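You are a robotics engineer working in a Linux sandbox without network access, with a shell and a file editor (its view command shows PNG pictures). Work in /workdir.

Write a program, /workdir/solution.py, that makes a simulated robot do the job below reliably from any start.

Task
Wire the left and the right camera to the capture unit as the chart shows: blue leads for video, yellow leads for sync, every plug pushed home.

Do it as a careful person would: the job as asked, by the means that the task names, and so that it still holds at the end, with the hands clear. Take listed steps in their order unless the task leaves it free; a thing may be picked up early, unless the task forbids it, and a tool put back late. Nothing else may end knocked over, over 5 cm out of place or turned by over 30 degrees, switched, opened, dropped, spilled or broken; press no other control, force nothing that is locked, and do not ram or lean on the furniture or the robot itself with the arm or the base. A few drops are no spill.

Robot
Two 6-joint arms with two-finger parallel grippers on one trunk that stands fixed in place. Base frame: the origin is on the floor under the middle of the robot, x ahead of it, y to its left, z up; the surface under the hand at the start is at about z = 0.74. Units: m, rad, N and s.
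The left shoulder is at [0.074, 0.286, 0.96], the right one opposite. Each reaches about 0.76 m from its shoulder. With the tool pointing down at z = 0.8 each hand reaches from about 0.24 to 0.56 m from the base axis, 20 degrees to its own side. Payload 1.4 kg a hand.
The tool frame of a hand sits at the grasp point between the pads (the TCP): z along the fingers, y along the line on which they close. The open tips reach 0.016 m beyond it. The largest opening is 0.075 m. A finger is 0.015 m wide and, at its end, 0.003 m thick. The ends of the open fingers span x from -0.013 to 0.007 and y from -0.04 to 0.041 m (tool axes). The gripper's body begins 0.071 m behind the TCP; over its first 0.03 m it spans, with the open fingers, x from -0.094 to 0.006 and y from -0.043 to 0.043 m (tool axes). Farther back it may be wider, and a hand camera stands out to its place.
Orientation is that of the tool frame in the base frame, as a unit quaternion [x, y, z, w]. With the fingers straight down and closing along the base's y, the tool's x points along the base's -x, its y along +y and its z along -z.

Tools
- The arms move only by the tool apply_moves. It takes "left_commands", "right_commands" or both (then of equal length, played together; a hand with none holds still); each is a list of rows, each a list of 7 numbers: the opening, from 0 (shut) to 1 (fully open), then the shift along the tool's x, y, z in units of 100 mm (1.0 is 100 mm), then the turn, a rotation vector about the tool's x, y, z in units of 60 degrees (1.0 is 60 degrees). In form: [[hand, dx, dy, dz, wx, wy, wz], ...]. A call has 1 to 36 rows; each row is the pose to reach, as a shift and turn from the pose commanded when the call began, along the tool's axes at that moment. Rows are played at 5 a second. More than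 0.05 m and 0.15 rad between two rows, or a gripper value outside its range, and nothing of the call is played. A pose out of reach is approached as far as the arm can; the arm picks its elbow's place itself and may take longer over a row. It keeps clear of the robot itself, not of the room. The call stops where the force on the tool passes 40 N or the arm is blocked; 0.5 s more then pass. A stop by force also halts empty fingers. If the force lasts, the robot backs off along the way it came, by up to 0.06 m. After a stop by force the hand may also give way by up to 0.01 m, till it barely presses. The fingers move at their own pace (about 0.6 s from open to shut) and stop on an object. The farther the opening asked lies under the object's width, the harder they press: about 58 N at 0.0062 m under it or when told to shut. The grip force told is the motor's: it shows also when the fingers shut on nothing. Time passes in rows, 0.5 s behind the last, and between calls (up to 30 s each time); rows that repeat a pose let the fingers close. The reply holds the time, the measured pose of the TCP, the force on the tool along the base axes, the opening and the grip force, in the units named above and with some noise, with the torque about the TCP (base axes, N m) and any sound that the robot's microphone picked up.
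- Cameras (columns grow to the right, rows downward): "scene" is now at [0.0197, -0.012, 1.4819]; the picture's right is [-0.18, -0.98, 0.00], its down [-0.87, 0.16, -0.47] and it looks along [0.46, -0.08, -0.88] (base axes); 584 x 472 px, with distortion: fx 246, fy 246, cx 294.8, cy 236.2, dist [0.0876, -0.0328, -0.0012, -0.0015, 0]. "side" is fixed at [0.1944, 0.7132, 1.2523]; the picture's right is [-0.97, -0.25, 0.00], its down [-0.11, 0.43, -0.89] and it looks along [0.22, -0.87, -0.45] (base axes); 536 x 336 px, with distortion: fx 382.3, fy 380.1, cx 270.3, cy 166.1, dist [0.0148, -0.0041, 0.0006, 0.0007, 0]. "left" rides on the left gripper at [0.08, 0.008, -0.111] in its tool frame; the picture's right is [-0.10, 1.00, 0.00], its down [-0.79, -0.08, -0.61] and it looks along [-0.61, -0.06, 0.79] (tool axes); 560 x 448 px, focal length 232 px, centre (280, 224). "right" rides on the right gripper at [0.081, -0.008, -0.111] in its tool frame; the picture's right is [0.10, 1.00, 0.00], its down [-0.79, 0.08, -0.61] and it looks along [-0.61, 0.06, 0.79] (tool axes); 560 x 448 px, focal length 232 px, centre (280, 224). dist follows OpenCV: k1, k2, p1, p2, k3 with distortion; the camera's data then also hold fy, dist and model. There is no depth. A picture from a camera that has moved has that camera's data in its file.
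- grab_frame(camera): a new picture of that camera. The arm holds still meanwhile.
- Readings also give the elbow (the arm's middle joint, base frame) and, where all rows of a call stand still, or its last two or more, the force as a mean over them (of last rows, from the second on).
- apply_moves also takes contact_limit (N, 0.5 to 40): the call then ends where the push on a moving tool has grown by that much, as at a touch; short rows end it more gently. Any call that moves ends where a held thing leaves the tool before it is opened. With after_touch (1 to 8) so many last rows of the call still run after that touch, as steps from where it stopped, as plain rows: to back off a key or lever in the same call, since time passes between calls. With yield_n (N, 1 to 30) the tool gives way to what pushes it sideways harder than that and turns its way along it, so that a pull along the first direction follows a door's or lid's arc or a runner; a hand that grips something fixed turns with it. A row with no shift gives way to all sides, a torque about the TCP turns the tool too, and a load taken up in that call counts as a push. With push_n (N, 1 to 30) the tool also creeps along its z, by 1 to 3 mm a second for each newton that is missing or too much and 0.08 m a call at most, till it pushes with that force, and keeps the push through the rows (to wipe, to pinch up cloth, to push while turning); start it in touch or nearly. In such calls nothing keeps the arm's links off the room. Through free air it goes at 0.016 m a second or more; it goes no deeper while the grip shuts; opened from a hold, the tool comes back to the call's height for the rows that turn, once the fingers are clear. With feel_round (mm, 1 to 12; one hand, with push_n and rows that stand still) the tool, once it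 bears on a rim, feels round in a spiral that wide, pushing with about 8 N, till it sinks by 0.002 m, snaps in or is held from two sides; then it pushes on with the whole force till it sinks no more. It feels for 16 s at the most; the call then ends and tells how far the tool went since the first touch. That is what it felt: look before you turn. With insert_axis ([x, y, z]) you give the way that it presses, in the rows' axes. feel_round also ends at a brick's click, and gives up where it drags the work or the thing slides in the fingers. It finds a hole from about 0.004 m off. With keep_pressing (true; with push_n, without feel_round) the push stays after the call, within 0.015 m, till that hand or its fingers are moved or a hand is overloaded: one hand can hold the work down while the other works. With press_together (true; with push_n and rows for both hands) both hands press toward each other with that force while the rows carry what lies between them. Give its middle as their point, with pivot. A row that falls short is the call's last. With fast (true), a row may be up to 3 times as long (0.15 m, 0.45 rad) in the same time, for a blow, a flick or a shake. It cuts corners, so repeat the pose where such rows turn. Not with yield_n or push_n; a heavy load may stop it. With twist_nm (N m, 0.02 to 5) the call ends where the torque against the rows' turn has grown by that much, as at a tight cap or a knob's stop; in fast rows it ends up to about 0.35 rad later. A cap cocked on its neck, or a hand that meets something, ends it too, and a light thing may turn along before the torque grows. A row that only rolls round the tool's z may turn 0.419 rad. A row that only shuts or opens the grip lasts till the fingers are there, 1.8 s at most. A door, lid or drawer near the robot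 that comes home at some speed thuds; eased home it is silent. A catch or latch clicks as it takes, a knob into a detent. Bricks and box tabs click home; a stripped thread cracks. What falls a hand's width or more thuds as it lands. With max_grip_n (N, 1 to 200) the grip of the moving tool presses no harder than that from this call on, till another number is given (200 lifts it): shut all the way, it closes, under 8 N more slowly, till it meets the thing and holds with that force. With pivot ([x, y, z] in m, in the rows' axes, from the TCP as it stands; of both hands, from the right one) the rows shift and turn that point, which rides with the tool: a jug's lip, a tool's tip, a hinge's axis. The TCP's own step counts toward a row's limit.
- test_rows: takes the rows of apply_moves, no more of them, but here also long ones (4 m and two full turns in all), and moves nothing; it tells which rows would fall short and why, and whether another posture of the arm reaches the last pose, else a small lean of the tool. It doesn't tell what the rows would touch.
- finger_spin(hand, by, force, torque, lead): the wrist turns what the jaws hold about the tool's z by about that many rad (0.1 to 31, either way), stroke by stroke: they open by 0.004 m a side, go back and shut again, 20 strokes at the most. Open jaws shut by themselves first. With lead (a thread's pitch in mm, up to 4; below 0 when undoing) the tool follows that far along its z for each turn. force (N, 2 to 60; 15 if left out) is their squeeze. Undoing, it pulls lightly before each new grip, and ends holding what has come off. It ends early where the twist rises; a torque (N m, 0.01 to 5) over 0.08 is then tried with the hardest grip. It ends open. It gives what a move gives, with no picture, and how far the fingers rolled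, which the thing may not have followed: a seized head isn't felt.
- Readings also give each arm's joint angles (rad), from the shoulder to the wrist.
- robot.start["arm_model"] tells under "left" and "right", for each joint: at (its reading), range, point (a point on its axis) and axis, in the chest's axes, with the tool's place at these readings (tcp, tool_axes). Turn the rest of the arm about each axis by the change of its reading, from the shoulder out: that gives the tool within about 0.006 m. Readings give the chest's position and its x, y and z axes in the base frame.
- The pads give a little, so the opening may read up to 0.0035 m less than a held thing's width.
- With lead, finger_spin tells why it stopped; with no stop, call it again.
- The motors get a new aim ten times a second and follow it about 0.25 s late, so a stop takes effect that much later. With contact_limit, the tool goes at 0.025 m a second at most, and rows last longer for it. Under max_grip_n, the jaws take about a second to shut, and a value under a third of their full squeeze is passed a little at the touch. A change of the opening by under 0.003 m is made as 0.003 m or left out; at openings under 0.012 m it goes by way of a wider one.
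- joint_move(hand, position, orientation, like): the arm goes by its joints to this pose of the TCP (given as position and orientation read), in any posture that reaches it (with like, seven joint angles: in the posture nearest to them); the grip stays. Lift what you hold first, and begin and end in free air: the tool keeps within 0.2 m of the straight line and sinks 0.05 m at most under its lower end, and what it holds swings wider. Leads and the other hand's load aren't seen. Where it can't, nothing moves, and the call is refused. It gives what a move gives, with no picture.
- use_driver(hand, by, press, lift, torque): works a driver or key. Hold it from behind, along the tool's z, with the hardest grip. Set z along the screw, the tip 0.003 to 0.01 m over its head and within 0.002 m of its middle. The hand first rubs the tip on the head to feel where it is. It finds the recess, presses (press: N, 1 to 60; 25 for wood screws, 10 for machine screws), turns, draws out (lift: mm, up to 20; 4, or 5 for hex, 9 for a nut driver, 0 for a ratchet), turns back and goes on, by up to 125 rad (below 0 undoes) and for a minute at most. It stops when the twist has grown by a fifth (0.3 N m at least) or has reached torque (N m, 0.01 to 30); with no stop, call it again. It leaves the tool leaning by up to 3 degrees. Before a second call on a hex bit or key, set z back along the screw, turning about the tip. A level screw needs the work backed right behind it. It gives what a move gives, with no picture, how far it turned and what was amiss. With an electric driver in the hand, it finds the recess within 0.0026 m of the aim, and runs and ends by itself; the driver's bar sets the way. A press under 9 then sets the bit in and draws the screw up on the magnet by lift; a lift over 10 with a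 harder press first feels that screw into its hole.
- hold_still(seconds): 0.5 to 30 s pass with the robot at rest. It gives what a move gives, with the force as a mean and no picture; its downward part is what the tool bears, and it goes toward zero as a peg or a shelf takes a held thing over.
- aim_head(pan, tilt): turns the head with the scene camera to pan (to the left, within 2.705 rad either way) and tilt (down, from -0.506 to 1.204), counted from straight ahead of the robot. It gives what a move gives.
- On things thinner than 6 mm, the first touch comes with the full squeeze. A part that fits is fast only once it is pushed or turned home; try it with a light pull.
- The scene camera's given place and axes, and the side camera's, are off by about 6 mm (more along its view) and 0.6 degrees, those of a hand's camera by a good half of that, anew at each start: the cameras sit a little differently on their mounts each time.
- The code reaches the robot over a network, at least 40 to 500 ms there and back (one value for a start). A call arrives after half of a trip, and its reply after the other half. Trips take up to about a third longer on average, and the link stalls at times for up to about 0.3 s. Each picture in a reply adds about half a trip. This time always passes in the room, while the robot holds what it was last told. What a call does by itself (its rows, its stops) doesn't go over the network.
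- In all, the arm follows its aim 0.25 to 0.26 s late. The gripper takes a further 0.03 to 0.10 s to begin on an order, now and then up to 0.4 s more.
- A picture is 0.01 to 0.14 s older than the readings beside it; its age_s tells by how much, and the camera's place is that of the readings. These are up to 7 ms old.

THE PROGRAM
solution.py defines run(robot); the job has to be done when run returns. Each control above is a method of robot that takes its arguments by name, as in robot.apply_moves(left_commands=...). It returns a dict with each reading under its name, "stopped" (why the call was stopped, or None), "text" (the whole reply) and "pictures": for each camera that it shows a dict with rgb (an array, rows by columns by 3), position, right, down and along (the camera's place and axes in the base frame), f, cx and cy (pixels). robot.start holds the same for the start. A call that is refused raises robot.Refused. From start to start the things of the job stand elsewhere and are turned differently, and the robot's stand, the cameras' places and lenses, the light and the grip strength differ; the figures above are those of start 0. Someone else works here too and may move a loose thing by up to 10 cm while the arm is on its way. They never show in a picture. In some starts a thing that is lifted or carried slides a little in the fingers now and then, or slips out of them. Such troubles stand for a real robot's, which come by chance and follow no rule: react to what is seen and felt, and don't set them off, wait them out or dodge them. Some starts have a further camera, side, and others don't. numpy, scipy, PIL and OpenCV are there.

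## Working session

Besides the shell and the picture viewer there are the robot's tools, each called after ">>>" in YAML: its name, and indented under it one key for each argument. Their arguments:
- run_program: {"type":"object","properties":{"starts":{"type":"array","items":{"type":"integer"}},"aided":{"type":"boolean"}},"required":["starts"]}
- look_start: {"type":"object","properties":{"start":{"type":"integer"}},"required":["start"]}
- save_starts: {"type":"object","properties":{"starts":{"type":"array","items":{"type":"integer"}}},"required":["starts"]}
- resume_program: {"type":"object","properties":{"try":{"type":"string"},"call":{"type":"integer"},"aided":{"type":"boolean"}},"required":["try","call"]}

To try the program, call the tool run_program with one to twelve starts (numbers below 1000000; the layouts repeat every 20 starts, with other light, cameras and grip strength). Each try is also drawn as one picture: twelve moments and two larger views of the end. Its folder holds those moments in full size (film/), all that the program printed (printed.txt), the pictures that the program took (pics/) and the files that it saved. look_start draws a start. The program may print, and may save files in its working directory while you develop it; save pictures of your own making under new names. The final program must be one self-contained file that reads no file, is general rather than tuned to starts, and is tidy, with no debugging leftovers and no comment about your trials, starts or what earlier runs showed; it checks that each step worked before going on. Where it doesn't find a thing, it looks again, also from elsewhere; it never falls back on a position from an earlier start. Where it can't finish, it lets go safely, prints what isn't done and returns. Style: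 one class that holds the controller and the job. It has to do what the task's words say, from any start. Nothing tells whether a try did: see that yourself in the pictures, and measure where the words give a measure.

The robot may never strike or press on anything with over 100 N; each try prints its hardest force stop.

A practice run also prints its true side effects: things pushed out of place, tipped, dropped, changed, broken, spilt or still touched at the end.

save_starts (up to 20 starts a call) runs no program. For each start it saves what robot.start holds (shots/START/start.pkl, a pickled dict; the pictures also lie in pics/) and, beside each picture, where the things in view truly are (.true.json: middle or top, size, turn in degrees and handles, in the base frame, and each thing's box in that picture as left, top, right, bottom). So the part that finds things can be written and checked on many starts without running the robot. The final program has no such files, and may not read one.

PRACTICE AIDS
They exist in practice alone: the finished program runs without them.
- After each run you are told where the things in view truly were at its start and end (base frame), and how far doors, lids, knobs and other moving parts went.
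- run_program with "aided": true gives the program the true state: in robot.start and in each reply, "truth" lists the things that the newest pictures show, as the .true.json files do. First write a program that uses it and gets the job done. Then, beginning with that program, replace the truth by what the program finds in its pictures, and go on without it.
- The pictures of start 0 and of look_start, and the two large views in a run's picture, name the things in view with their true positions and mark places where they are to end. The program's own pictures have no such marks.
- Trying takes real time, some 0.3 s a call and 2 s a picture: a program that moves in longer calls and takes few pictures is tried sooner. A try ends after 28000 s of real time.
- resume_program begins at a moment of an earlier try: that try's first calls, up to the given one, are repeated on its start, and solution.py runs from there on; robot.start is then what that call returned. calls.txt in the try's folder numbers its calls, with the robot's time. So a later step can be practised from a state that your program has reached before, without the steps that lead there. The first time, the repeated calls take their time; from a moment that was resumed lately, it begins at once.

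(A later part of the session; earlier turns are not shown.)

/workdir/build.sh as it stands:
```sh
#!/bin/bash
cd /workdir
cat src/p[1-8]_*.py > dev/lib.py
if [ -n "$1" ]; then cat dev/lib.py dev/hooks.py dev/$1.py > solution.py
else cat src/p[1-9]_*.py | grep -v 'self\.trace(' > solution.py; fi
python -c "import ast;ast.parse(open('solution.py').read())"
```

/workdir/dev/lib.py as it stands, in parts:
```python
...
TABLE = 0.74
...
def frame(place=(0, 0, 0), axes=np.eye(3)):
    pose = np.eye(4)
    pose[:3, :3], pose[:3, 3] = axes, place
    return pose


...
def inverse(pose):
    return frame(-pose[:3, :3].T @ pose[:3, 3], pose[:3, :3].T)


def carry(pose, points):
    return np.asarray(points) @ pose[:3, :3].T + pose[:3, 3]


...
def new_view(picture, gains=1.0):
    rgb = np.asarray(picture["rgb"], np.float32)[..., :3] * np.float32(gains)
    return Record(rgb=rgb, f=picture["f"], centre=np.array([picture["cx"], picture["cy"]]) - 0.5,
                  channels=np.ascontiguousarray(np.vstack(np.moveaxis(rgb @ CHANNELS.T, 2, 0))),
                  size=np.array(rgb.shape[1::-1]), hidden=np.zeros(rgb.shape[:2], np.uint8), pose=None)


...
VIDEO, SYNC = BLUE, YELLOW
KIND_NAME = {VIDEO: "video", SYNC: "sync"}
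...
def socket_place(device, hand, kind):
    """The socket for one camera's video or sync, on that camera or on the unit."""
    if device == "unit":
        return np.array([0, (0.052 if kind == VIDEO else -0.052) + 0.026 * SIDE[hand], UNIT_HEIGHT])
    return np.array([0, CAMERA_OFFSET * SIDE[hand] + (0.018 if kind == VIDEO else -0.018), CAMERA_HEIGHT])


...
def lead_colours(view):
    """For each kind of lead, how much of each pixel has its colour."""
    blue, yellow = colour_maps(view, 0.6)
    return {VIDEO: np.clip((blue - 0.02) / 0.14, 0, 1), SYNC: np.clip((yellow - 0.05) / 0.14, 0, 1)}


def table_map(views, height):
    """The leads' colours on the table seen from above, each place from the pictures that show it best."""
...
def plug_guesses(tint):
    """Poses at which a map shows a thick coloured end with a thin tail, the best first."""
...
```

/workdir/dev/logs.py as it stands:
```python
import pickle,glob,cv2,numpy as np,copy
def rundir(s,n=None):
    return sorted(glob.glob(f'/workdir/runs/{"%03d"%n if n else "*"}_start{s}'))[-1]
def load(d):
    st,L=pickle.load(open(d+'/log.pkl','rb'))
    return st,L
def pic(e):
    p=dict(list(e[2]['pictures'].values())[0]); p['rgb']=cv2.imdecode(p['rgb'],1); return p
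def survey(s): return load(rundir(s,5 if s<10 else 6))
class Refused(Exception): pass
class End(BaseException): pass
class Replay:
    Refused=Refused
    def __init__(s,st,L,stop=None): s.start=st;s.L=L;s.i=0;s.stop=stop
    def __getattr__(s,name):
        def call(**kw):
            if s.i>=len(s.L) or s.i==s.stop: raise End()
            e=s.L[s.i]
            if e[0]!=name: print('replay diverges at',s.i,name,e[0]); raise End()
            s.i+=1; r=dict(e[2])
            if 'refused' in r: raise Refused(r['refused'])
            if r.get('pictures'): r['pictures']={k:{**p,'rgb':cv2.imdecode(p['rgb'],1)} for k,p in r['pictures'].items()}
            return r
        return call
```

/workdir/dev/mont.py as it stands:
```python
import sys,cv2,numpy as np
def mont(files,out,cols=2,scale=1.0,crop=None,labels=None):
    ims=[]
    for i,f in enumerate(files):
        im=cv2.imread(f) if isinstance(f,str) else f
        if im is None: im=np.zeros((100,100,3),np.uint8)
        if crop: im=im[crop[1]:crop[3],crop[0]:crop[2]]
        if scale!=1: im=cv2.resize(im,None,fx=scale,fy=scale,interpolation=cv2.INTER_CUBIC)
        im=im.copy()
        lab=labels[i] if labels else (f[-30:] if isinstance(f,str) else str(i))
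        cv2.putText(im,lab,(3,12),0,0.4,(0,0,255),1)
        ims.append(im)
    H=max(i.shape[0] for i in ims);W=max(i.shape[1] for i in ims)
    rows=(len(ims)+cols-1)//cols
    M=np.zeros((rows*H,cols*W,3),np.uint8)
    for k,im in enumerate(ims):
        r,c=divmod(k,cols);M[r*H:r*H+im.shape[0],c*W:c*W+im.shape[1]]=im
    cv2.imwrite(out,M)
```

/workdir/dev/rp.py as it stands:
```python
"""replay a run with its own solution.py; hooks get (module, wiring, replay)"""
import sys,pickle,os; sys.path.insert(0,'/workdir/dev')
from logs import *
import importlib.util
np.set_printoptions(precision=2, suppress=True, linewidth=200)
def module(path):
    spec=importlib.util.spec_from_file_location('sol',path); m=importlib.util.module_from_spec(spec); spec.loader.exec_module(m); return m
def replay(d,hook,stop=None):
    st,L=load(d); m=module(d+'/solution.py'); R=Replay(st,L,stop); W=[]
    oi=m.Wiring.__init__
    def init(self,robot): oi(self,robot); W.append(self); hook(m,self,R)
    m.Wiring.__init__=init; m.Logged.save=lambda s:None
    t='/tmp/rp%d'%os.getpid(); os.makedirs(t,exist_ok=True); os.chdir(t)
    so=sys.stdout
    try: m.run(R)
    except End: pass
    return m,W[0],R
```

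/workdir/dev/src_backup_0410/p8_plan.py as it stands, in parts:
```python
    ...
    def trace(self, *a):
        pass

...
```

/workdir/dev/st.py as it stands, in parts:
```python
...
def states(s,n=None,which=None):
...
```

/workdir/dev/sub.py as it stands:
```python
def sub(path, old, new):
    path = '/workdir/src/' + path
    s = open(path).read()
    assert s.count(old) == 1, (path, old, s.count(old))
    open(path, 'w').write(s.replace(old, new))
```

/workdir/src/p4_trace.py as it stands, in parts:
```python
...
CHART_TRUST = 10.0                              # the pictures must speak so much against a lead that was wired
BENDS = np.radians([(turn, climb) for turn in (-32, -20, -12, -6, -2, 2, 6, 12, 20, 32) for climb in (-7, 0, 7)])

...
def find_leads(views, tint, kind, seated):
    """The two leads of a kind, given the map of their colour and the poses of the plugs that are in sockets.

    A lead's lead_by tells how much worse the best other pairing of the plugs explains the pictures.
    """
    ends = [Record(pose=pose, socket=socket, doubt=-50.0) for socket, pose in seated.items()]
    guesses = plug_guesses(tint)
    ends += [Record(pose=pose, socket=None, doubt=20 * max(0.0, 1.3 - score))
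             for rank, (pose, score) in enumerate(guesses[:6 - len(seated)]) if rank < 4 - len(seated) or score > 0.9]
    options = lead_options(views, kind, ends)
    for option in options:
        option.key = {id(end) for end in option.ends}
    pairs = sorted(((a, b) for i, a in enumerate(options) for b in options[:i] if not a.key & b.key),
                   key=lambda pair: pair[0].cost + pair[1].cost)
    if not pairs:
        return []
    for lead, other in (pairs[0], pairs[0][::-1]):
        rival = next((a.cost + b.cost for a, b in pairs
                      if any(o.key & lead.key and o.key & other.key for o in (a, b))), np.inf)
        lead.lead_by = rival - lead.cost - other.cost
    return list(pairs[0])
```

```bash
cd /workdir/dev && cat t18.py; cat fits.py | head -40; python - <<'EOF'
from logs import *
st,L=load(rundir(57,33))
for e in L[10:14]:
    print(e[0], [ (t['name'],t['centre']) for t in e[2].get('truth',[])][:12])
EOF
```

```text
from t17 import *
import lib
from multiprocessing import Pool
def draw(c,tints,leads):
    im=np.ascontiguousarray(np.clip(np.dstack([tints[VIDEO]*255,tints[SYNC]*220+tints[VIDEO]*110,tints[SYNC]*255])*0.7,0,255).astype(np.uint8))
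    mp=lambda p:tuple(((p[:2]-MAP_CORNER)/MAP_STEP).round().astype(int)[::-1].tolist())
    for i,L in enumerate(leads):
        col=[(0,0,255),(0,255,0),(255,0,255),(255,255,255)][i]
        cv2.polylines(im,[np.array([mp(p) for p in L.path])],False,col,1)
        for e in L.ends:
            P=e.pose; cv2.arrowedLine(im,mp(P[:3,3]-P[:3,0]*.028),mp(P[:3,3]+P[:3,0]*.013),col if e.doubt is not None else (128,128,128),1,tipLength=.3)
    return im[::-1,::-1][20:265,40:580]
def one(f):
    c=case(f); tints=table_map(c['views'],0.005); t=time.time(); out=f[6:-4]; leads=[]; bad=0
    for k in (VIDEO,SYNC):
        Ls=find_leads(c['views'],tints[k],k,{s:c['rig']@frame(socket_place(*s)) for s in c['seated'] if s[2]==k}); leads+=Ls
        for L in Ls:
            d=min([np.linalg.norm((L.path.mean(0)-l[2])[:2]) for l in c['leads'] if l[0]==k]+[1])
            bad+=d>0.015
            out+=' | %d c%.0f by%.0f %s d%.0f%s'%(k,L.cost-sum(e.doubt for e in L.ends if e.doubt is not None),L.lead_by,''.join('S' if e.socket else 'H' if e.doubt is None else 'p' for e in L.ends),d*1000,'*'*int(d>0.015))
    cv2.imwrite('/tmp/tr_%s.png'%f[6:-4],draw(c,tints,leads))
    return out+'  %.1fs'%(time.time()-t),bad
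if __name__=='__main__':
    fs=[f for f in sorted(glob.glob('cases/*.pkl')) if len(sys.argv)<2 or any(a in f for a in sys.argv[1:])]
    with Pool(2) as p: R=p.map(one,fs,1)
    for r in R: print(r[0])
    print('bad',sum(r[1]>0 for r in R),'of',len(R))
"""overlay plug fits: fits.py RUN:START:call,call ... ; red guess, green best fit, white truth"""
from rp import *
from mont import mont
import cv2
ims=[];labs=[];dump=[]
for a in sys.argv[1:]:
    n,s,cs=a.split(':'); cs=[int(c) for c in cs.split(',')]; got={}
    def hook(m,w,R):
        o=m.fit_plug
        def fp(view,kind,guess,*r):
            f=o(view,kind,guess,*r)
            if R.i in cs: got.setdefault(R.i,[]).append((view,kind,guess,f,r))
            return f
        m.fit_plug=fp
        # skip the slow tracer: reuse saved leads
        S=pickle.load(open(R.d+'/states.pkl','rb')); it=iter([e['leads'] for e in S for _ in (0,1)])
        m.find_leads=lambda views,tint,kind,seated:[L for L in next(it) if L.kind==kind]
    import rp
    d=rundir(int(s),int(n)); Replay.d=d
    m,w,R=replay(d,hook,max(cs)+1)
    for c,F in got.items():
        view,kind,guess,_,r=F[0]; f=max((x[3] for x in F),key=lambda f:f.hits*f.share)
        dump.append((a.rsplit(":",1)[0],c,view,kind,guess,r))
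        ctr=m.pixels(view,m.carry(guess,[-0.014,0,0])); x0,y0=np.clip(ctr-70,0,view.size-140).astype(int)
        im=cv2.resize(np.clip(view.rgb,0,255).astype(np.uint8)[y0:y0+140,x0:x0+140,::-1],None,fx=4,fy=4,interpolation=cv2.INTER_CUBIC)
        for P,col in ((guess,(0,0,255)),(f.pose,(0,255,0))):
            uv=(m.pixels(view,m.carry(P,m.PLUG_BODY[kind]))-[x0,y0]+0.5)*4
            cv2.polylines(im,[cv2.convexHull(uv.astype(np.int32))],True,col,1)
        cnt,_=cv2.findContours(cv2.resize(view.hidden[y0:y0+140,x0:x0+140],None,fx=4,fy=4,interpolation=0),1,1); cv2.drawContours(im,cnt,-1,(255,255,255),1)
        ims.append(im); labs.append(f'{n} s{s} c{c} {f.hits} {f.share:.2f}')
mont(ims,'/workdir/view/a.png',3,1.0,labels=labs); pickle.dump(dump,open('/tmp/fits.pkl','wb'))
apply_moves [('video lead', [0.266, -0.094, 0.743]), ('video plug', [0.261, 0.154, 0.747]), ('video plug', [0.271, -0.343, 0.747]), ('sync lead', [0.451, -0.07, 0.743]), ('sync plug', [0.389, 0.183, 0.747]), ('sync plug', [0.506, -0.325, 0.747]), ('video lead', [0.484, -0.129, 0.745]), ('video plug', [0.525, 0.114, 0.747]), ('video plug', [0.4, -0.361, 0.747]), ('sync lead', [0.465, -0.036, 0.744]), ('sync plug', [0.447, 0.215, 0.747]), ('sync plug', [0.461, -0.288, 0.747])]
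apply_moves [('video lead', [0.266, -0.094, 0.743]), ('video plug', [0.261, 0.154, 0.747]), ('video plug', [0.271, -0.343, 0.747]), ('sync lead', [0.451, -0.07, 0.743]), ('sync plug', [0.389, 0.183, 0.747]), ('sync plug', [0.506, -0.325, 0.747]), ('video lead', [0.484, -0.129, 0.745]), ('video plug', [0.525, 0.114, 0.747]), ('video plug', [0.4, -0.361, 0.747]), ('sync lead', [0.465, -0.036, 0.744]), ('sync plug', [0.447, 0.215, 0.747]), ('sync plug', [0.461, -0.288, 0.747])]
grab_frame [('video lead', [0.266, -0.094, 0.743]), ('video plug', [0.261, 0.154, 0.747]), ('video plug', [0.271, -0.343, 0.747]), ('sync lead', [0.451, -0.07, 0.743]), ('sync plug', [0.389, 0.183, 0.747]), ('sync plug', [0.506, -0.325, 0.747]), ('video lead', [0.484, -0.129, 0.745]), ('video plug', [0.525, 0.114, 0.747]), ('video plug', [0.4, -0.361, 0.747]), ('sync lead', [0.465, -0.036, 0.744]), ('sync plug', [0.447, 0.215, 0.747]), ('sync plug', [0.461, -0.288, 0.747])]
apply_moves [('video lead', [0.266, -0.094, 0.743]), ('video plug', [0.261, 0.154, 0.747]), ('video plug', [0.271, -0.343, 0.747]), ('sync lead', [0.451, -0.07, 0.743]), ('sync plug', [0.389, 0.183, 0.747]), ('sync plug', [0.506, -0.325, 0.747]), ('video lead', [0.484, -0.129, 0.745]), ('video plug', [0.525, 0.114, 0.747]), ('video plug', [0.4, -0.361, 0.747]), ('sync lead', [0.465, -0.036, 0.744]), ('sync plug', [0.447, 0.215, 0.747]), ('sync plug', [0.461, -0.288, 0.747])]
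```

```bash
cd /workdir/dev && cat > scores.py <<'EOF'
"""scores of plug guesses, with whether they are real"""
import os; os.environ['OMP_NUM_THREADS']='1'
from logs import *
from lib import *
from multiprocessing import Pool
cv2.setNumThreads(1)
def views_of(L,st):
    out=[];truth=[]
    for call,pose,hid in st['views']:
        e=L[call]; hand=e[1]['camera']
        v=new_view(pic(e),st['arms'][hand].gains); v.pose=pose
        v.hidden=np.unpackbits(hid)[:v.hidden.size].reshape(v.hidden.shape).copy(); v.colours=lead_colours(v)
        out.append(v); truth.append(e[2].get('truth',[]))
    return out,truth
def one(d):
    try: S=pickle.load(open(d+'/states.pkl','rb')); _,L=load(d)
    except Exception as e: return []
    rows=[]
    for i,st in enumerate(S):
        if 'views' not in st: continue
        views,truth=views_of(L,st)
        if not any(truth): continue
        tints=table_map(views,0.005)
        for k in (VIDEO,SYNC):
            T=[np.array(t['centre']) for tt in truth for t in tt if t['name']==KIND_NAME[k]+' plug' and t['centre'][2]<0.785]
            ns=sum(s[2]==k for s in st['seated'])
            for rank,(pose,score) in enumerate(plug_guesses(tints[k])[:8]):
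                mid=carry(pose,[-0.012,0,0])
                dist=min([np.linalg.norm((mid-t)[:2]) for t in T]+[1])
                rows.append((d.split('/')[-1],i,k,ns,rank,score,dist,pose[:3,3]))
    return rows
if __name__=='__main__':
    ds=[os.path.dirname(f) for f in sorted(glob.glob('../runs/0*/states.pkl')) if int(f.split('/')[2][:3]) in (24,26,28,29,33)]
    with Pool(2) as p: R=sum(p.map(one,ds,1),[])
    pickle.dump(R,open('/tmp/scores.pkl','wb')); print(len(ds),len(R))
EOF
time python scores.py && python - <<'EOF'
import pickle,numpy as np
R=pickle.load(open('/tmp/scores.pkl','rb'))
R=[r for r in R if r[3]<4]
s=np.array([r[5] for r in R]); d=np.array([r[6] for r in R])
for a in np.arange(0.6,1.45,0.05):
    m=(s>=a)&(s<a+0.05)
    print('%.2f real %4d near %3d false %3d'%(a,(m&(d<0.012)).sum(),(m&(d>=0.012)&(d<0.035)).sum(),(m&(d>=0.035)).sum()))
print(sorted([(round(r[5],2),r[0],r[1],r[2],r[3],r[4],round(r[6],3)) for r in R if r[6]>0.012],reverse=True)[:25])
print([(r[1],r[4],round(r[5],2),round(r[6],3)) for r in R if r[0]=='033_start57' and r[2]==1 and r[1]>4])
EOF
```

```text
57 8035
0.60 real    0 near   0 false  11
0.65 real    2 near  11 false  58
0.70 real    4 near  11 false 108
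0.75 real    8 near  16 false 150
0.80 real    4 near  32 false 203
0.85 real   21 near 193 false 178
0.90 real  112 near 1281 false 293
0.95 real   96 near 685 false 262
1.00 real   31 near 131 false 153
1.05 real   21 near  40 false  99
1.10 real   16 near  12 false  34
1.15 real   18 near  20 false  14
1.20 real   11 near  14 false  35
1.25 real   52 near  29 false   9
1.30 real  194 near 156 false   2
1.35 real 1148 near 1030 false  80
1.40 real    0 near   0 false   0
[(np.float32(1.4), '033_start57', 0, 0, 0, 0, np.float64(0.031)), (np.float32(1.4), '028_start33', 3, 0, 0, 0, np.float64(0.024)), (np.float32(1.4), '028_start33', 2, 0, 0, 0, np.float64(0.024)), (np.float32(1.4), '028_start33', 1, 0, 0, 0, np.float64(0.024)), (np.float32(1.4), '028_start33', 0, 0, 0, 0, np.float64(0.024)), (np.float32(1.39), '033_start60', 11, 0, 2, 0, np.float64(0.013)), (np.float32(1.39), '033_start60', 10, 0, 2, 0, np.float64(0.014)), (np.float32(1.39), '033_start60', 9, 0, 1, 0, np.float64(0.014)), (np.float32(1.39), '033_start60', 7, 1, 3, 0, np.float64(0.014)), (np.float32(1.39), '033_start60', 6, 1, 3, 0, np.float64(0.014)), (np.float32(1.39), '033_start60', 3, 0, 0, 1, np.float64(0.014)), (np.float32(1.39), '033_start60', 3, 0, 0, 0, np.float64(0.014)), (np.float32(1.39), '033_start60', 2, 0, 0, 1, np.float64(0.014)), (np.float32(1.39), '033_start60', 2, 0, 0, 0, np.float64(0.014)), (np.float32(1.39), '033_start60', 1, 0, 0, 1, np.float64(0.014)), (np.float32(1.39), '033_start60', 1, 0, 0, 0, np.float64(0.014)), (np.float32(1.39), '033_start60', 0, 0, 0, 1, np.float64(0.014)), (np.float32(1.39), '033_start60', 0, 0, 0, 0, np.float64(0.014)), (np.float32(1.39), '033_start59', 4, 0, 1, 1, np.float64(0.013)), (np.float32(1.39), '033_start59', 3, 0, 0, 1, np.float64(0.014)), (np.float32(1.39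), '033_start59', 2, 0, 0, 1, np.float64(0.014)), (np.float32(1.39), '033_start59', 1, 0, 0, 0, np.float64(0.013)), (np.float32(1.39), '033_start59', 0, 0, 0, 0, np.float64(0.013)), (np.float32(1.39), '033_start57', 7, 0, 3, 0, np.float64(0.025)), (np.float32(1.39), '033_start57', 6, 0, 2, 0, np.float64(0.013))]
[(5, 0, np.float32(1.38), np.float64(0.03)), (5, 1, np.float32(1.07), np.float64(0.252)), (5, 2, np.float32(1.03), np.float64(0.027)), (5, 3, np.float32(0.95), np.float64(0.223)), (5, 4, np.float32(0.91), np.float64(0.207)), (5, 5, np.float32(0.87), np.float64(0.275)), (5, 6, np.float32(0.83), np.float64(0.22)), (5, 7, np.float32(0.81), np.float64(0.238)), (6, 0, np.float32(1.37), np.float64(0.03)), (6, 1, np.float32(1.07), np.float64(0.252)), (6, 2, np.float32(1.04), np.float64(0.025)), (6, 3, np.float32(0.95), np.float64(0.22)), (6, 4, np.float32(0.91), np.float64(0.215)), (6, 5, np.float32(0.89), np.float64(0.275)), (6, 6, np.float32(0.85), np.float64(0.204)), (6, 7, np.float32(0.82), np.float64(0.034)), (7, 0, np.float32(1.38), np.float64(0.03)), (7, 1, np.float32(1.07), np.float64(0.252)), (7, 2, np.float32(1.05), np.float64(0.025)), (7, 3, np.float32(0.95), np.float64(0.22)), (7, 4, np.float32(0.91), np.float64(0.207)), (7, 5, np.float32(0.88), np.float64(0.272)), (7, 6, np.float32(0.82), np.float64(0.034)), (7, 7, np.float32(0.82), np.float64(0.221)), (8, 0, np.float32(1.37), np.float64(0.03)), (8, 1, np.float32(1.07), np.float64(0.252)), (8, 2, np.float32(1.05), np.float64(0.025)), (8, 3, np.float32(0.95), np.float64(0.22)), (8, 4, np.float32(0.91), np.float64(0.207)), (8, 5, np.float32(0.89), np.float64(0.272)), (8, 6, np.float32(0.82), np.float64(0.238)), (8, 7, np.float32(0.82), np.float64(0.221)), (9, 0, np.float32(1.25), np.float64(0.026)), (9, 1, np.float32(1.19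), np.float64(0.411)), (9, 2, np.float32(1.04), np.float64(0.223)), (9, 3, np.float32(1.04), np.float64(0.252)), (9, 4, np.float32(1.0), np.float64(0.166)), (9, 5, np.float32(0.98), np.float64(0.403)), (9, 6, np.float32(0.97), np.float64(0.166)), (9, 7, np.float32(0.96), np.float64(0.21)), (10, 0, np.float32(1.27), np.float64(0.026)), (10, 1, np.float32(1.19), np.float64(0.411)), (10, 2, np.float32(1.05), np.float64(0.224)), (10, 3, np.float32(1.03), np.float64(0.254)), (10, 4, np.float32(0.99), np.float64(0.166)), (10, 5, np.float32(0.97), np.float64(0.21)), (10, 6, np.float32(0.96), np.float64(0.403)), (10, 7, np.float32(0.95), np.float64(0.166)), (11, 0, np.float32(1.38), np.float64(0.034)), (11, 1, np.float32(1.03), np.float64(0.264)), (11, 2, np.float32(0.99), np.float64(0.019)), (11, 3, np.float32(0.85), np.float64(0.02)), (11, 4, np.float32(0.82), np.float64(0.278)), (11, 5, np.float32(0.78), np.float64(0.485))]
real	1m32.014s
user	2m58.120s
sys	0m1.556s
```

```bash
cd /workdir/dev && python - <<'EOF'
s=open('scores.py').read()
s=s.replace("""    rows=[]
    for i,st in enumerate(S):""","""    rows=[]; TR=true_rig(L)
    if TR is None: return []
    for i,st in enumerate(S):""").replace("mid=carry(pose,[-0.012,0,0])","mid=carry(TR@inverse(st['rig'])@pose,[-0.012,0,0])")
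s=s.replace("def one(d):","""def true_rig(L):
    P={tuple(t['centre']) for e in L[-12:] for t in e[2].get('truth',[]) if 'plug' in t['name'] and abs(t['centre'][2]-0.8)<0.0015}
    if not P: return None
    P=np.array(list(P))
    if np.ptp(P[:,1])<0.5: return None
    return frame([np.median(P[:,0])+0.0125,(P[:,1].max()+P[:,1].min())/2,TABLE])
def one(d):""")
open('scores.py','w').write(s)
EOF
python scores.py && python - <<'EOF'
import pickle,numpy as np
R=pickle.load(open('/tmp/scores.pkl','rb'))
R=[r for r in R if r[3]<4]
s=np.array([r[5] for r in R]); d=np.array([r[6] for r in R])
for a in np.arange(0.6,1.45,0.05):
    m=(s>=a)&(s<a+0.05)
    print('%.2f real %4d near %3d false %3d'%(a,(m&(d<0.009)).sum(),(m&(d>=0.009)&(d<0.035)).sum(),(m&(d>=0.035)).sum()))
for x in sorted([(round(float(r[5]),2),r[0],r[1],r[2],r[3],r[4],round(float(r[6]),3),r[7].round(3).tolist()) for r in R if r[6]>0.009],reverse=True)[:30]: print(x)
EOF
```

```text
57 7722
0.60 real    0 near   0 false  11
0.65 real    0 near  21 false  48
0.70 real    0 near  20 false 101
0.75 real    2 near  27 false 145
0.80 real    3 near  36 false 198
0.85 real    4 near 212 false 170
0.90 real    4 near 1439 false 196
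0.95 real    6 near 782 false 209
1.00 real   12 near 142 false 148
1.05 real   31 near  28 false  96
1.10 real   17 near  17 false  27
1.15 real   35 near   2 false  14
1.20 real   23 near   2 false  35
1.25 real   79 near   2 false   6
1.30 real  345 near   0 false   0
1.35 real 2175 near   0 false   0
1.40 real    0 near   0 false   0
(1.27, '029_start49', 11, 0, 3, 0, 0.009, [0.3, -0.093, 0.747])
(1.27, '028_start32', 4, 1, 1, 2, 0.009, [0.345, -0.184, 0.747])
(1.26, '029_start42', 8, 0, 2, 2, 0.274, [0.508, 0.377, 0.747])
(1.26, '029_start42', 7, 0, 2, 2, 0.274, [0.508, 0.377, 0.747])
(1.26, '029_start42', 6, 0, 2, 2, 0.273, [0.508, 0.373, 0.747])
(1.26, '026_start31', 11, 1, 3, 1, 0.468, [0.506, -0.407, 0.747])
(1.25, '033_start62', 7, 0, 2, 2, 0.273, [0.508, 0.373, 0.747])
(1.25, '029_start43', 7, 1, 3, 0, 0.494, [0.514, -0.401, 0.747])
(1.25, '029_start42', 9, 0, 3, 1, 0.291, [0.508, 0.377, 0.747])
(1.24, '033_start62', 6, 0, 2, 2, 0.273, [0.508, 0.373, 0.747])
(1.24, '033_start62', 5, 0, 2, 2, 0.273, [0.508, 0.373, 0.747])
(1.24, '029_start43', 9, 1, 3, 1, 0.457, [0.512, -0.401, 0.747])
(1.24, '029_start42', 3, 0, 1, 3, 0.274, [0.508, 0.377, 0.747])
(1.23, '033_start62', 11, 0, 3, 1, 0.261, [0.508, 0.375, 0.747])
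(1.23, '033_start62', 8, 0, 2, 2, 0.273, [0.508, 0.375, 0.747])
(1.23, '033_start55', 11, 1, 3, 1, 0.494, [0.588, -0.394, 0.747])
(1.23, '029_start51', 9, 1, 3, 1, 0.459, [0.51, -0.407, 0.747])
(1.23, '029_start51', 8, 1, 3, 1, 0.507, [0.51, -0.409, 0.747])
(1.23, '029_start43', 8, 1, 3, 0, 0.494, [0.512, -0.401, 0.747])
(1.23, '029_start42', 4, 0, 2, 2, 0.274, [0.508, 0.375, 0.747])
(1.23, '028_start39', 13, 0, 3, 1, 0.421, [0.512, 0.369, 0.747])
(1.23, '028_start39', 12, 0, 3, 1, 0.48, [0.512, 0.371, 0.747])
(1.23, '026_start31', 10, 1, 3, 1, 0.504, [0.506, -0.407, 0.747])
(1.23, '026_start25', 7, 0, 3, 1, 0.48, [0.54, 0.381, 0.747])
(1.22, '033_start63', 6, 1, 3, 1, 0.5, [0.512, -0.401, 0.747])
(1.22, '033_start52', 3, 1, 0, 3, 0.011, [0.343, -0.182, 0.747])
(1.22, '029_start42', 5, 0, 2, 2, 0.274, [0.508, 0.375, 0.747])
(1.22, '028_start37', 11, 1, 3, 1, 0.474, [0.594, -0.401, 0.747])
(1.22, '028_start22', 9, 0, 3, 1, 0.288, [0.506, 0.375, 0.747])
(1.22, '028_start22', 7, 0, 2, 2, 0.272, [0.506, 0.375, 0.747])
```

```bash
cd /workdir/dev && python - <<'EOF'
from sub import sub
sub('p4_trace.py', '''    ends += [Record(pose=pose, socket=None, doubt=20 * max(0.0, 1.3 - score))
''', '''    ends += [Record(pose=pose, socket=None, doubt=np.interp(score, *PLUG_DOUBT))
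''')
sub('p4_trace.py', '''BENDS = np.radians(''', '''PLUG_DOUBT = [0.6, 1.27, 1.32], [14, 0.6, -25]  # cost of a guess by its score: a clear plug must belong to a lead
BENDS = np.radians(''')
EOF
cd .. && ./build.sh x_job && cd dev && cat > leftout.py <<'EOF'
from scores import *
R=pickle.load(open('/tmp/scores.pkl','rb'))
cache={}
cases=set()
for r in R:
    if r[5]<1.27 or r[3]==4: continue
    if r[0] not in cache: cache[r[0]]=pickle.load(open('../runs/'+r[0]+'/states.pkl','rb'))
    st=cache[r[0]][r[1]]
    if not any(np.linalg.norm(e.pose[:3,3]-r[7])<0.005 for L in st['leads'] if L.kind==r[2] for e in L.ends): cases.add((r[0],r[1],r[2]))
print(len(cases))
ims=[]
for d,i,k in sorted(cases):
    st=cache[d][i]; _,L=load('../runs/'+d); views,truth=views_of(L,st); tints=table_map(views,0.005)
    Ls=find_leads(views,tints[k],k,{s:st['rig']@frame(socket_place(*s)) for s in st['seated'] if s[2]==k})
    f=lambda Ls:' | '.join('c%.0f by%.0f %s'%(L.cost-sum(e.doubt for e in L.ends if e.doubt is not None),L.lead_by,[e.socket[:2] if e.socket else 'H' if e.doubt is None else e.pose[:2,3].round(2).tolist() for e in L.ends]) for L in Ls if L.kind==k)
    print(d,i,k,'\n  old',f(st['leads']),'\n  new',f(Ls))
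EOF
python leftout.py
```

```text
9
024_start9 3 1 
  old c42 by3 [[0.35, -0.34], 'H'] | c29 by3 [[0.41, 0.15], ('camera', 'right')] 
  new c44 by26 [[0.35, -0.34], [0.29, 0.2]] | c29 by26 [[0.41, 0.15], ('camera', 'right')]
024_start9 4 1 
  old c42 by8 [[0.35, -0.34], 'H'] | c27 by8 [[0.38, 0.17], ('camera', 'right')] 
  new c45 by29 [[0.35, -0.34], [0.29, 0.2]] | c27 by29 [[0.38, 0.17], ('camera', 'right')]
024_start9 5 1 
  old c29 by8 [[0.42, 0.18], [0.35, -0.34]] | c24 by8 [[0.42, 0.17], ('camera', 'right')] 
  new c46 by22 [[0.35, -0.34], [0.28, 0.21]] | c24 by22 [[0.42, 0.17], ('camera', 'right')]
026_start29 3 1 
  old c38 by4 [[0.35, -0.34], 'H'] | c24 by4 [[0.41, 0.16], ('camera', 'right')] 
  new c38 by29 [[0.35, -0.34], [0.29, 0.2]] | c24 by29 [[0.41, 0.16], ('camera', 'right')]
029_start49 11 0 
  old c13 byinf [('unit', 'right'), ('camera', 'right')] | c32 byinf [('camera', 'left'), 'H'] 
  new c13 byinf [('camera', 'right'), ('unit', 'right')] | c32 byinf [('camera', 'left'), 'H']
033_start57 5 1 
  old c42 by20 [('unit', 'right'), 'H'] | c12 by20 [('unit', 'left'), ('camera', 'left')] 
  new c49 by29 [[0.52, -0.35], ('unit', 'right')] | c12 by29 [('unit', 'left'), ('camera', 'left')]
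033_start57 6 1 
  old c41 by19 [('unit', 'right'), 'H'] | c12 by19 [('unit', 'left'), ('camera', 'left')] 
  new c50 by28 [[0.52, -0.35], ('unit', 'right')] | c12 by28 [('unit', 'left'), ('camera', 'left')]
033_start57 7 1 
  old c42 by17 [('unit', 'right'), 'H'] | c15 by17 [('unit', 'left'), ('camera', 'left')] 
  new c43 by33 [[0.52, -0.35], ('unit', 'right')] | c15 by33 [('unit', 'left'), ('camera', 'left')]
033_start57 8 1 
  old c43 by19 [('unit', 'right'), 'H'] | c14 by19 [('unit', 'left'), ('camera', 'left')] 
  new c43 by37 [[0.52, -0.35], ('unit', 'right')] | c14 by37 [('unit', 'left'), ('camera', 'left')]
```

```bash
cd /workdir && python - <<'EOF'
import glob,re,collections
c=collections.Counter()
for f in sorted(glob.glob('runs/02[89]_*/trace.txt')+glob.glob('runs/033_*/trace.txt')):
    L=open(f).read().split('\n')
    for i,l in enumerate(L):
        if 'SETBACK' in l:
            c[l.split('SETBACK')[1][:50]]+=1
            if 'land' in l or 'between' in l or 'close' in l:
                j=i
                while not re.search('PLUG IN|SHIFT',L[j]): j-=1
                print('==',f.split('/')[1]); print('\n'.join(x[:170] for x in L[j:i+1]))
print(c)
EOF
```

```text
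== 028_start37
147 PLUG IN 1.55 ('unit', 'right', 1) right (0, 35, 0) 0.0284 [387.7 187.3 747. ] 108.0
152 hover 50 1.0 [  5.9   0.4   0.1  -2.1  27.6 -12.5]
153 touch 0.003 [ -3.5  -8.6   1.5 -24.9  22.2  -1.4] [-6.6 -8.1  5.5]
154 down 21 0.913 [-0.8  0.8 -1.7  0.8 -2.2 38.2] [-5.4  6.8  1.4]
156 touch 0.003 [ 2.7  0.5  1.6  6.8 -3.3 -3.3] [-5.5 -6.5  1.8]
157 down 34 0.8095 [  7.2  -2.9   0.4  -6.3 -69.3 -10.8] [ 3.7 -3.7  1.7]
159 touch 0.003 [-2.6 -3.5 -2.8 -2.9 17.7 -6.1] [2.5 3.8 5.9]
160 touch 0.006 [ 1.7  2.3 -1.1 12.2 -4.9 -2. ] [-7.1 -7.9  1.4]
161 down 31 0.8857 [  1.6   1.3  -0.7   0.7  -9.4 -17.5] [ 2.  -5.6 -1.1]
162 SETBACK the fingers do not land beside the plug
== 028_start39
159 SHIFT 0.3 ('unit', 'left', 1) right 0 (-15, 10, 10) 0.026 [496.2 -79.3 747. ] -54.0 [-60.3 -19.1   0.    0.    0.    0. ]
163 hover 50 1.0 [ -3.7  -5.1  -1.1   0.4  12.  -21.9]
164 touch 0.003 [  8.6  -2.8  17.4 -40.1 -43.5   0.7] [ 0.4  2.1 14.5]
166 down 45 0.8654 [  0.6  -0.6  -1.6   4.3 -23.4 -11.9] [11.9  6.7 17.3]
168 touch 0.003 [ 1.4 -1.7  0.7 -5.2 -5.3 -1.3] [0.2 0.  3.6]
169 down 33 0.8462 [ 0.1  1.1 -1.  -0.5  3.2 32.6] [-1.5 -3.6  0.7]
170 shut 0.0
172 shut 0.0
174 shut 0.0
175 SETBACK the fingers did not close on the plug as they should
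== 029_start40
54 SHIFT 0.32 ('unit', 'left', 1) right 0 (0, 35, 0) 0.0204 [ 413.5 -291.9  747. ] -84.0 [-59.7  -6.3   0.    0.    0.    0. ]
58 hover 54 1.0 [ -5.7  -3.9   1.4   9.5  47.4 -34.8]
59 touch 0.003 [-2.1 -4.1  4.3 -7.6  9.5  5. ] [-5.  -4.1  7.3]
60 down 34 1.0 [12.1 -2.2  4.3]
62 touch 0.003 [-0.7 -3.4  1.2  0.5 -3.4 -8.1] [ 0.3 -0.3  3.8]
63 down 29 0.8529 [2.5 1.2 1.2]
64 shut 0.0023
66 shut 0.0049
68 shut 0.0021
69 SETBACK the fingers did not close on the plug as they should
== 029_start43
219 SHIFT 0.38 ('unit', 'right', 1) right 0 (0, 35, 0) 0.0204 [274.  52. 747.] 90.0 [ 82.7   0.3   0.   -0.    0.  261.8]
224 hover 46 0.9388 [  0.5  -2.8   0.2  -1.5  28.9 -26.3]
225 touch 0.003 [-0.4  2.3  3.3 10.8  5.5  3.6] [-1.1 -1.4  7.3]
226 down 30 0.7895 [9.1 0.2 3.4]
228 touch 0.003 [ 0.1  3.4  2.  10.2 -8.2  5.3] [-1.  -0.5  6.1]
229 down 25 0.8929 [13.3  1.3  2.1]
231 touch 0.003 [ 0.2  0.1 -3.1 -3.   0.1  1. ] [0.8 0.3 1.8]
232 touch 0.006 [ 0.2  0.2 -5.1  1.  -2.1  0.9] [-0.4 -0.6  4.8]
233 touch 0.009 [-0.1  0.2 -5.4  2.4 -0.2 -1.1] [-1.1 -1.7  7. ]
234 down 19 1.0 [-25.4   1.2  -5.3]
235 SETBACK the fingers do not land beside the plug
== 029_start49
85 PLUG IN 0.61 ('camera', 'right', 1) right (0, 35, 0) 0.0284 [ 384. -320.  747.] -90.0
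90 hover 49 0.9074 [-2.  -1.4  1.8 -0.8 21.9  5. ]
91 touch 0.003 [-0.6 -0.1  2.4 -3.   1.7 -6.1] [-0.4  0.5  7.1]
92 down 13 0.3714 [ 6.4 -4.9  2.4]
92 SETBACK a sync plug is not between the fingers
== 029_start51
153 SHIFT 0.44 ('unit', 'left', 1) right 0 (0, 35, 0) 0.0204 [ 365.5 -295.9  747. ] -84.0 [-39.8  -4.2   0.    0.    0.    0. ]
157 hover 53 0.9298 [-1.9  0.4  1.2  1.3  4.6 17. ]
158 touch 0.003 [ -0.1  -3.5   5.5 -21.5   1.3   6.9] [-1.5  0.  10.4]
160 down 36 0.973 [8.8 1.6 5.6]
162 touch 0.003 [ 2.4 -2.4  1.7 -5.4 -7.9 -4.3] [ 1.3 -0.7  5.9]
163 down 29 0.9355 [7.4 3.6 1.7]
165 touch 0.003 [  0.4  -2.5   0.4  -4.4   0.2 -10.2] [ 0.3 -1.4  6.9]
166 down 32 0.9143 [-6.1 -1.1  0.4]
167 shut 0.0052
169 shut 0.0052
171 shut 0.0023
172 SETBACK the fingers did not close on the plug as they should
== 033_start53
316 PLUG IN -0.64 ('unit', 'left', 0) left (0, 35, 0) 0.0312 [ 384.3 -107.3  747. ] -72.0
320 hover 36 0.6792 [  9.4  -8.3  -2.4  60.5 154.1 -42.6]
321 touch 0.003 [ 3.5  0.1  1.5 -5.4 -5.3  7.6] [-3.   4.1  1.1]
322 down 33 0.6226 [9.9 2.4 1.5]
324 touch 0.003 [ 2.2 -1.7 -0.2 -6.6 -5.3  0.4] [0.1 0.3 2. ]
325 down 40 0.7143 [-5.5 -0.5 -0.2]
327 touch 0.003 [ 2.9  0.5  0.4 -5.8 -3.7  5.2] [-4.1  5.2  1. ]
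328 down 46 0.7302 [4.9 0.8 0.4]
329 SETBACK the fingers do not land beside the plug
== 033_start59
78 SHIFT 0.27 ('unit', 'left', 1) right 0 (0, 10, 18) 0.0224 [490.3 -73.3 747. ] -72.0 [-152.2  -49.4    0.     0.     0.     0. ]
82 hover 50 1.0 [ -2.7  -4.8  -2.2   9.1   2.3 -79.9]
83 touch 0.003 [  3.4   0.2   3.1  -0.2 -18.3   2.5] [-0.8  0.2  4.5]
84 down 31 0.7045 [7.1 5.7 3.2]
86 touch 0.003 [  3.4  -8.   -0.  -14.9  -6.8 -27.6] [ 0.6 -1.5  3.2]
87 down 36 0.7826 [ 5.6 -2.1 -0.1]
88 shut 0.0
90 shut 0.0
92 shut 0.0
93 SETBACK the fingers did not close on the plug as they should
== 033_start60
55 SHIFT 0.42 ('unit', 'right', 1) right 0 (0, 35, 0) 0.0204 [395.7  58.8 747. ] 66.0 [ 29.    9.4   0.   -0.   -0.  261.8]
59 hover 44 0.9362 [-0.3  1.6  0.9  7.7 26.1 46.5]
60 touch 0.003 [-0.8  1.7  3.8  9.4 -1.2  1.3] [-2.5 -1.5  6.6]
61 down 28 0.9333 [9.6 2.  3.8]
63 touch 0.003 [ 0.2  2.7  0.7  6.5 -9.   3. ] [0.4 0.6 2.8]
64 down 30 0.8571 [ 1.4 -0.8  0.7]
65 shut 0.0046
67 shut 0.0048
69 shut 0.0018
70 SETBACK the fingers did not close on the plug as they should
== 033_start60
81 PLUG IN 0.69 ('camera', 'left', 1) right (0, 35, 0) 0.0284 [368.5 231.9 747. ] 96.0
86 hover 49 0.98 [ -0.3   0.1  -0.3   1.6  46.9 -25.7]
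87 touch 0.003 [ 1.2  1.8  3.4 12.3 -9.8  4.5] [0.4 0.5 1.6]
88 down 37 0.8222 [ 5.7 -2.   3.4]
90 touch 0.003 [-1.2  0.  -3.8 -4.   3.5  3.6] [0.  1.6 2. ]
91 touch 0.006 [-1.1  0.1 -3.9 -3.2  6.7 -2.7] [-0.3  0.8  4.2]
92 touch 0.009 [-1.   0.3 -4.5 -2.5  6.2 -2.7] [0.1 1.7 6.3]
93 down 38 0.9268 [-6.4  2.6 -4.5]
95 touch 0.003 [ 3.1  2.7  3.5 10.3 -8.8 -1.4] [-3.2 -4.5  1.4]
96 down 29 0.8056 [10.1 -4.1  3.5]
97 SETBACK the fingers do not land beside the plug
== 033_start60
189 PLUG IN -0.7 ('unit', 'left', 1) right (0, 35, 0) 0.0284 [ 415.7 -296.8  747. ] -66.0
193 hover 50 1.0 [ -1.9  -0.2   0.9   1.1  10.1 -17.7]
194 touch 0.003 [ 0.1 -0.8  1.1 -6.4 -1.   7.8] [-1.8  0.3  7. ]
195 down 16 0.3137 [0.5 1.4 1.1]
195 SETBACK a sync plug is not between the fingers
Counter({' the plug has slid in the fingers': 5, ' the fingers did not close on the plug as they sho': 5, ' the fingers do not land beside the plug': 4, ' a video plug lay on its side': 4, ' the fingers came down on something': 3, ' the right arm was stopped': 2, ' a sync plug is not between the fingers': 2, ' the left arm was stopped': 2, ' a sync plug is no longer where it was seen': 1, " a pose is out of the right arm's reach": 1, ' the plug does not go into the left video socket o': 1, " the right arm's move fell short: stopped in row 5": 1, ' no plug can be taken as the leads lie': 1, " the right arm's move fell short: stopped in row 7": 1})
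```

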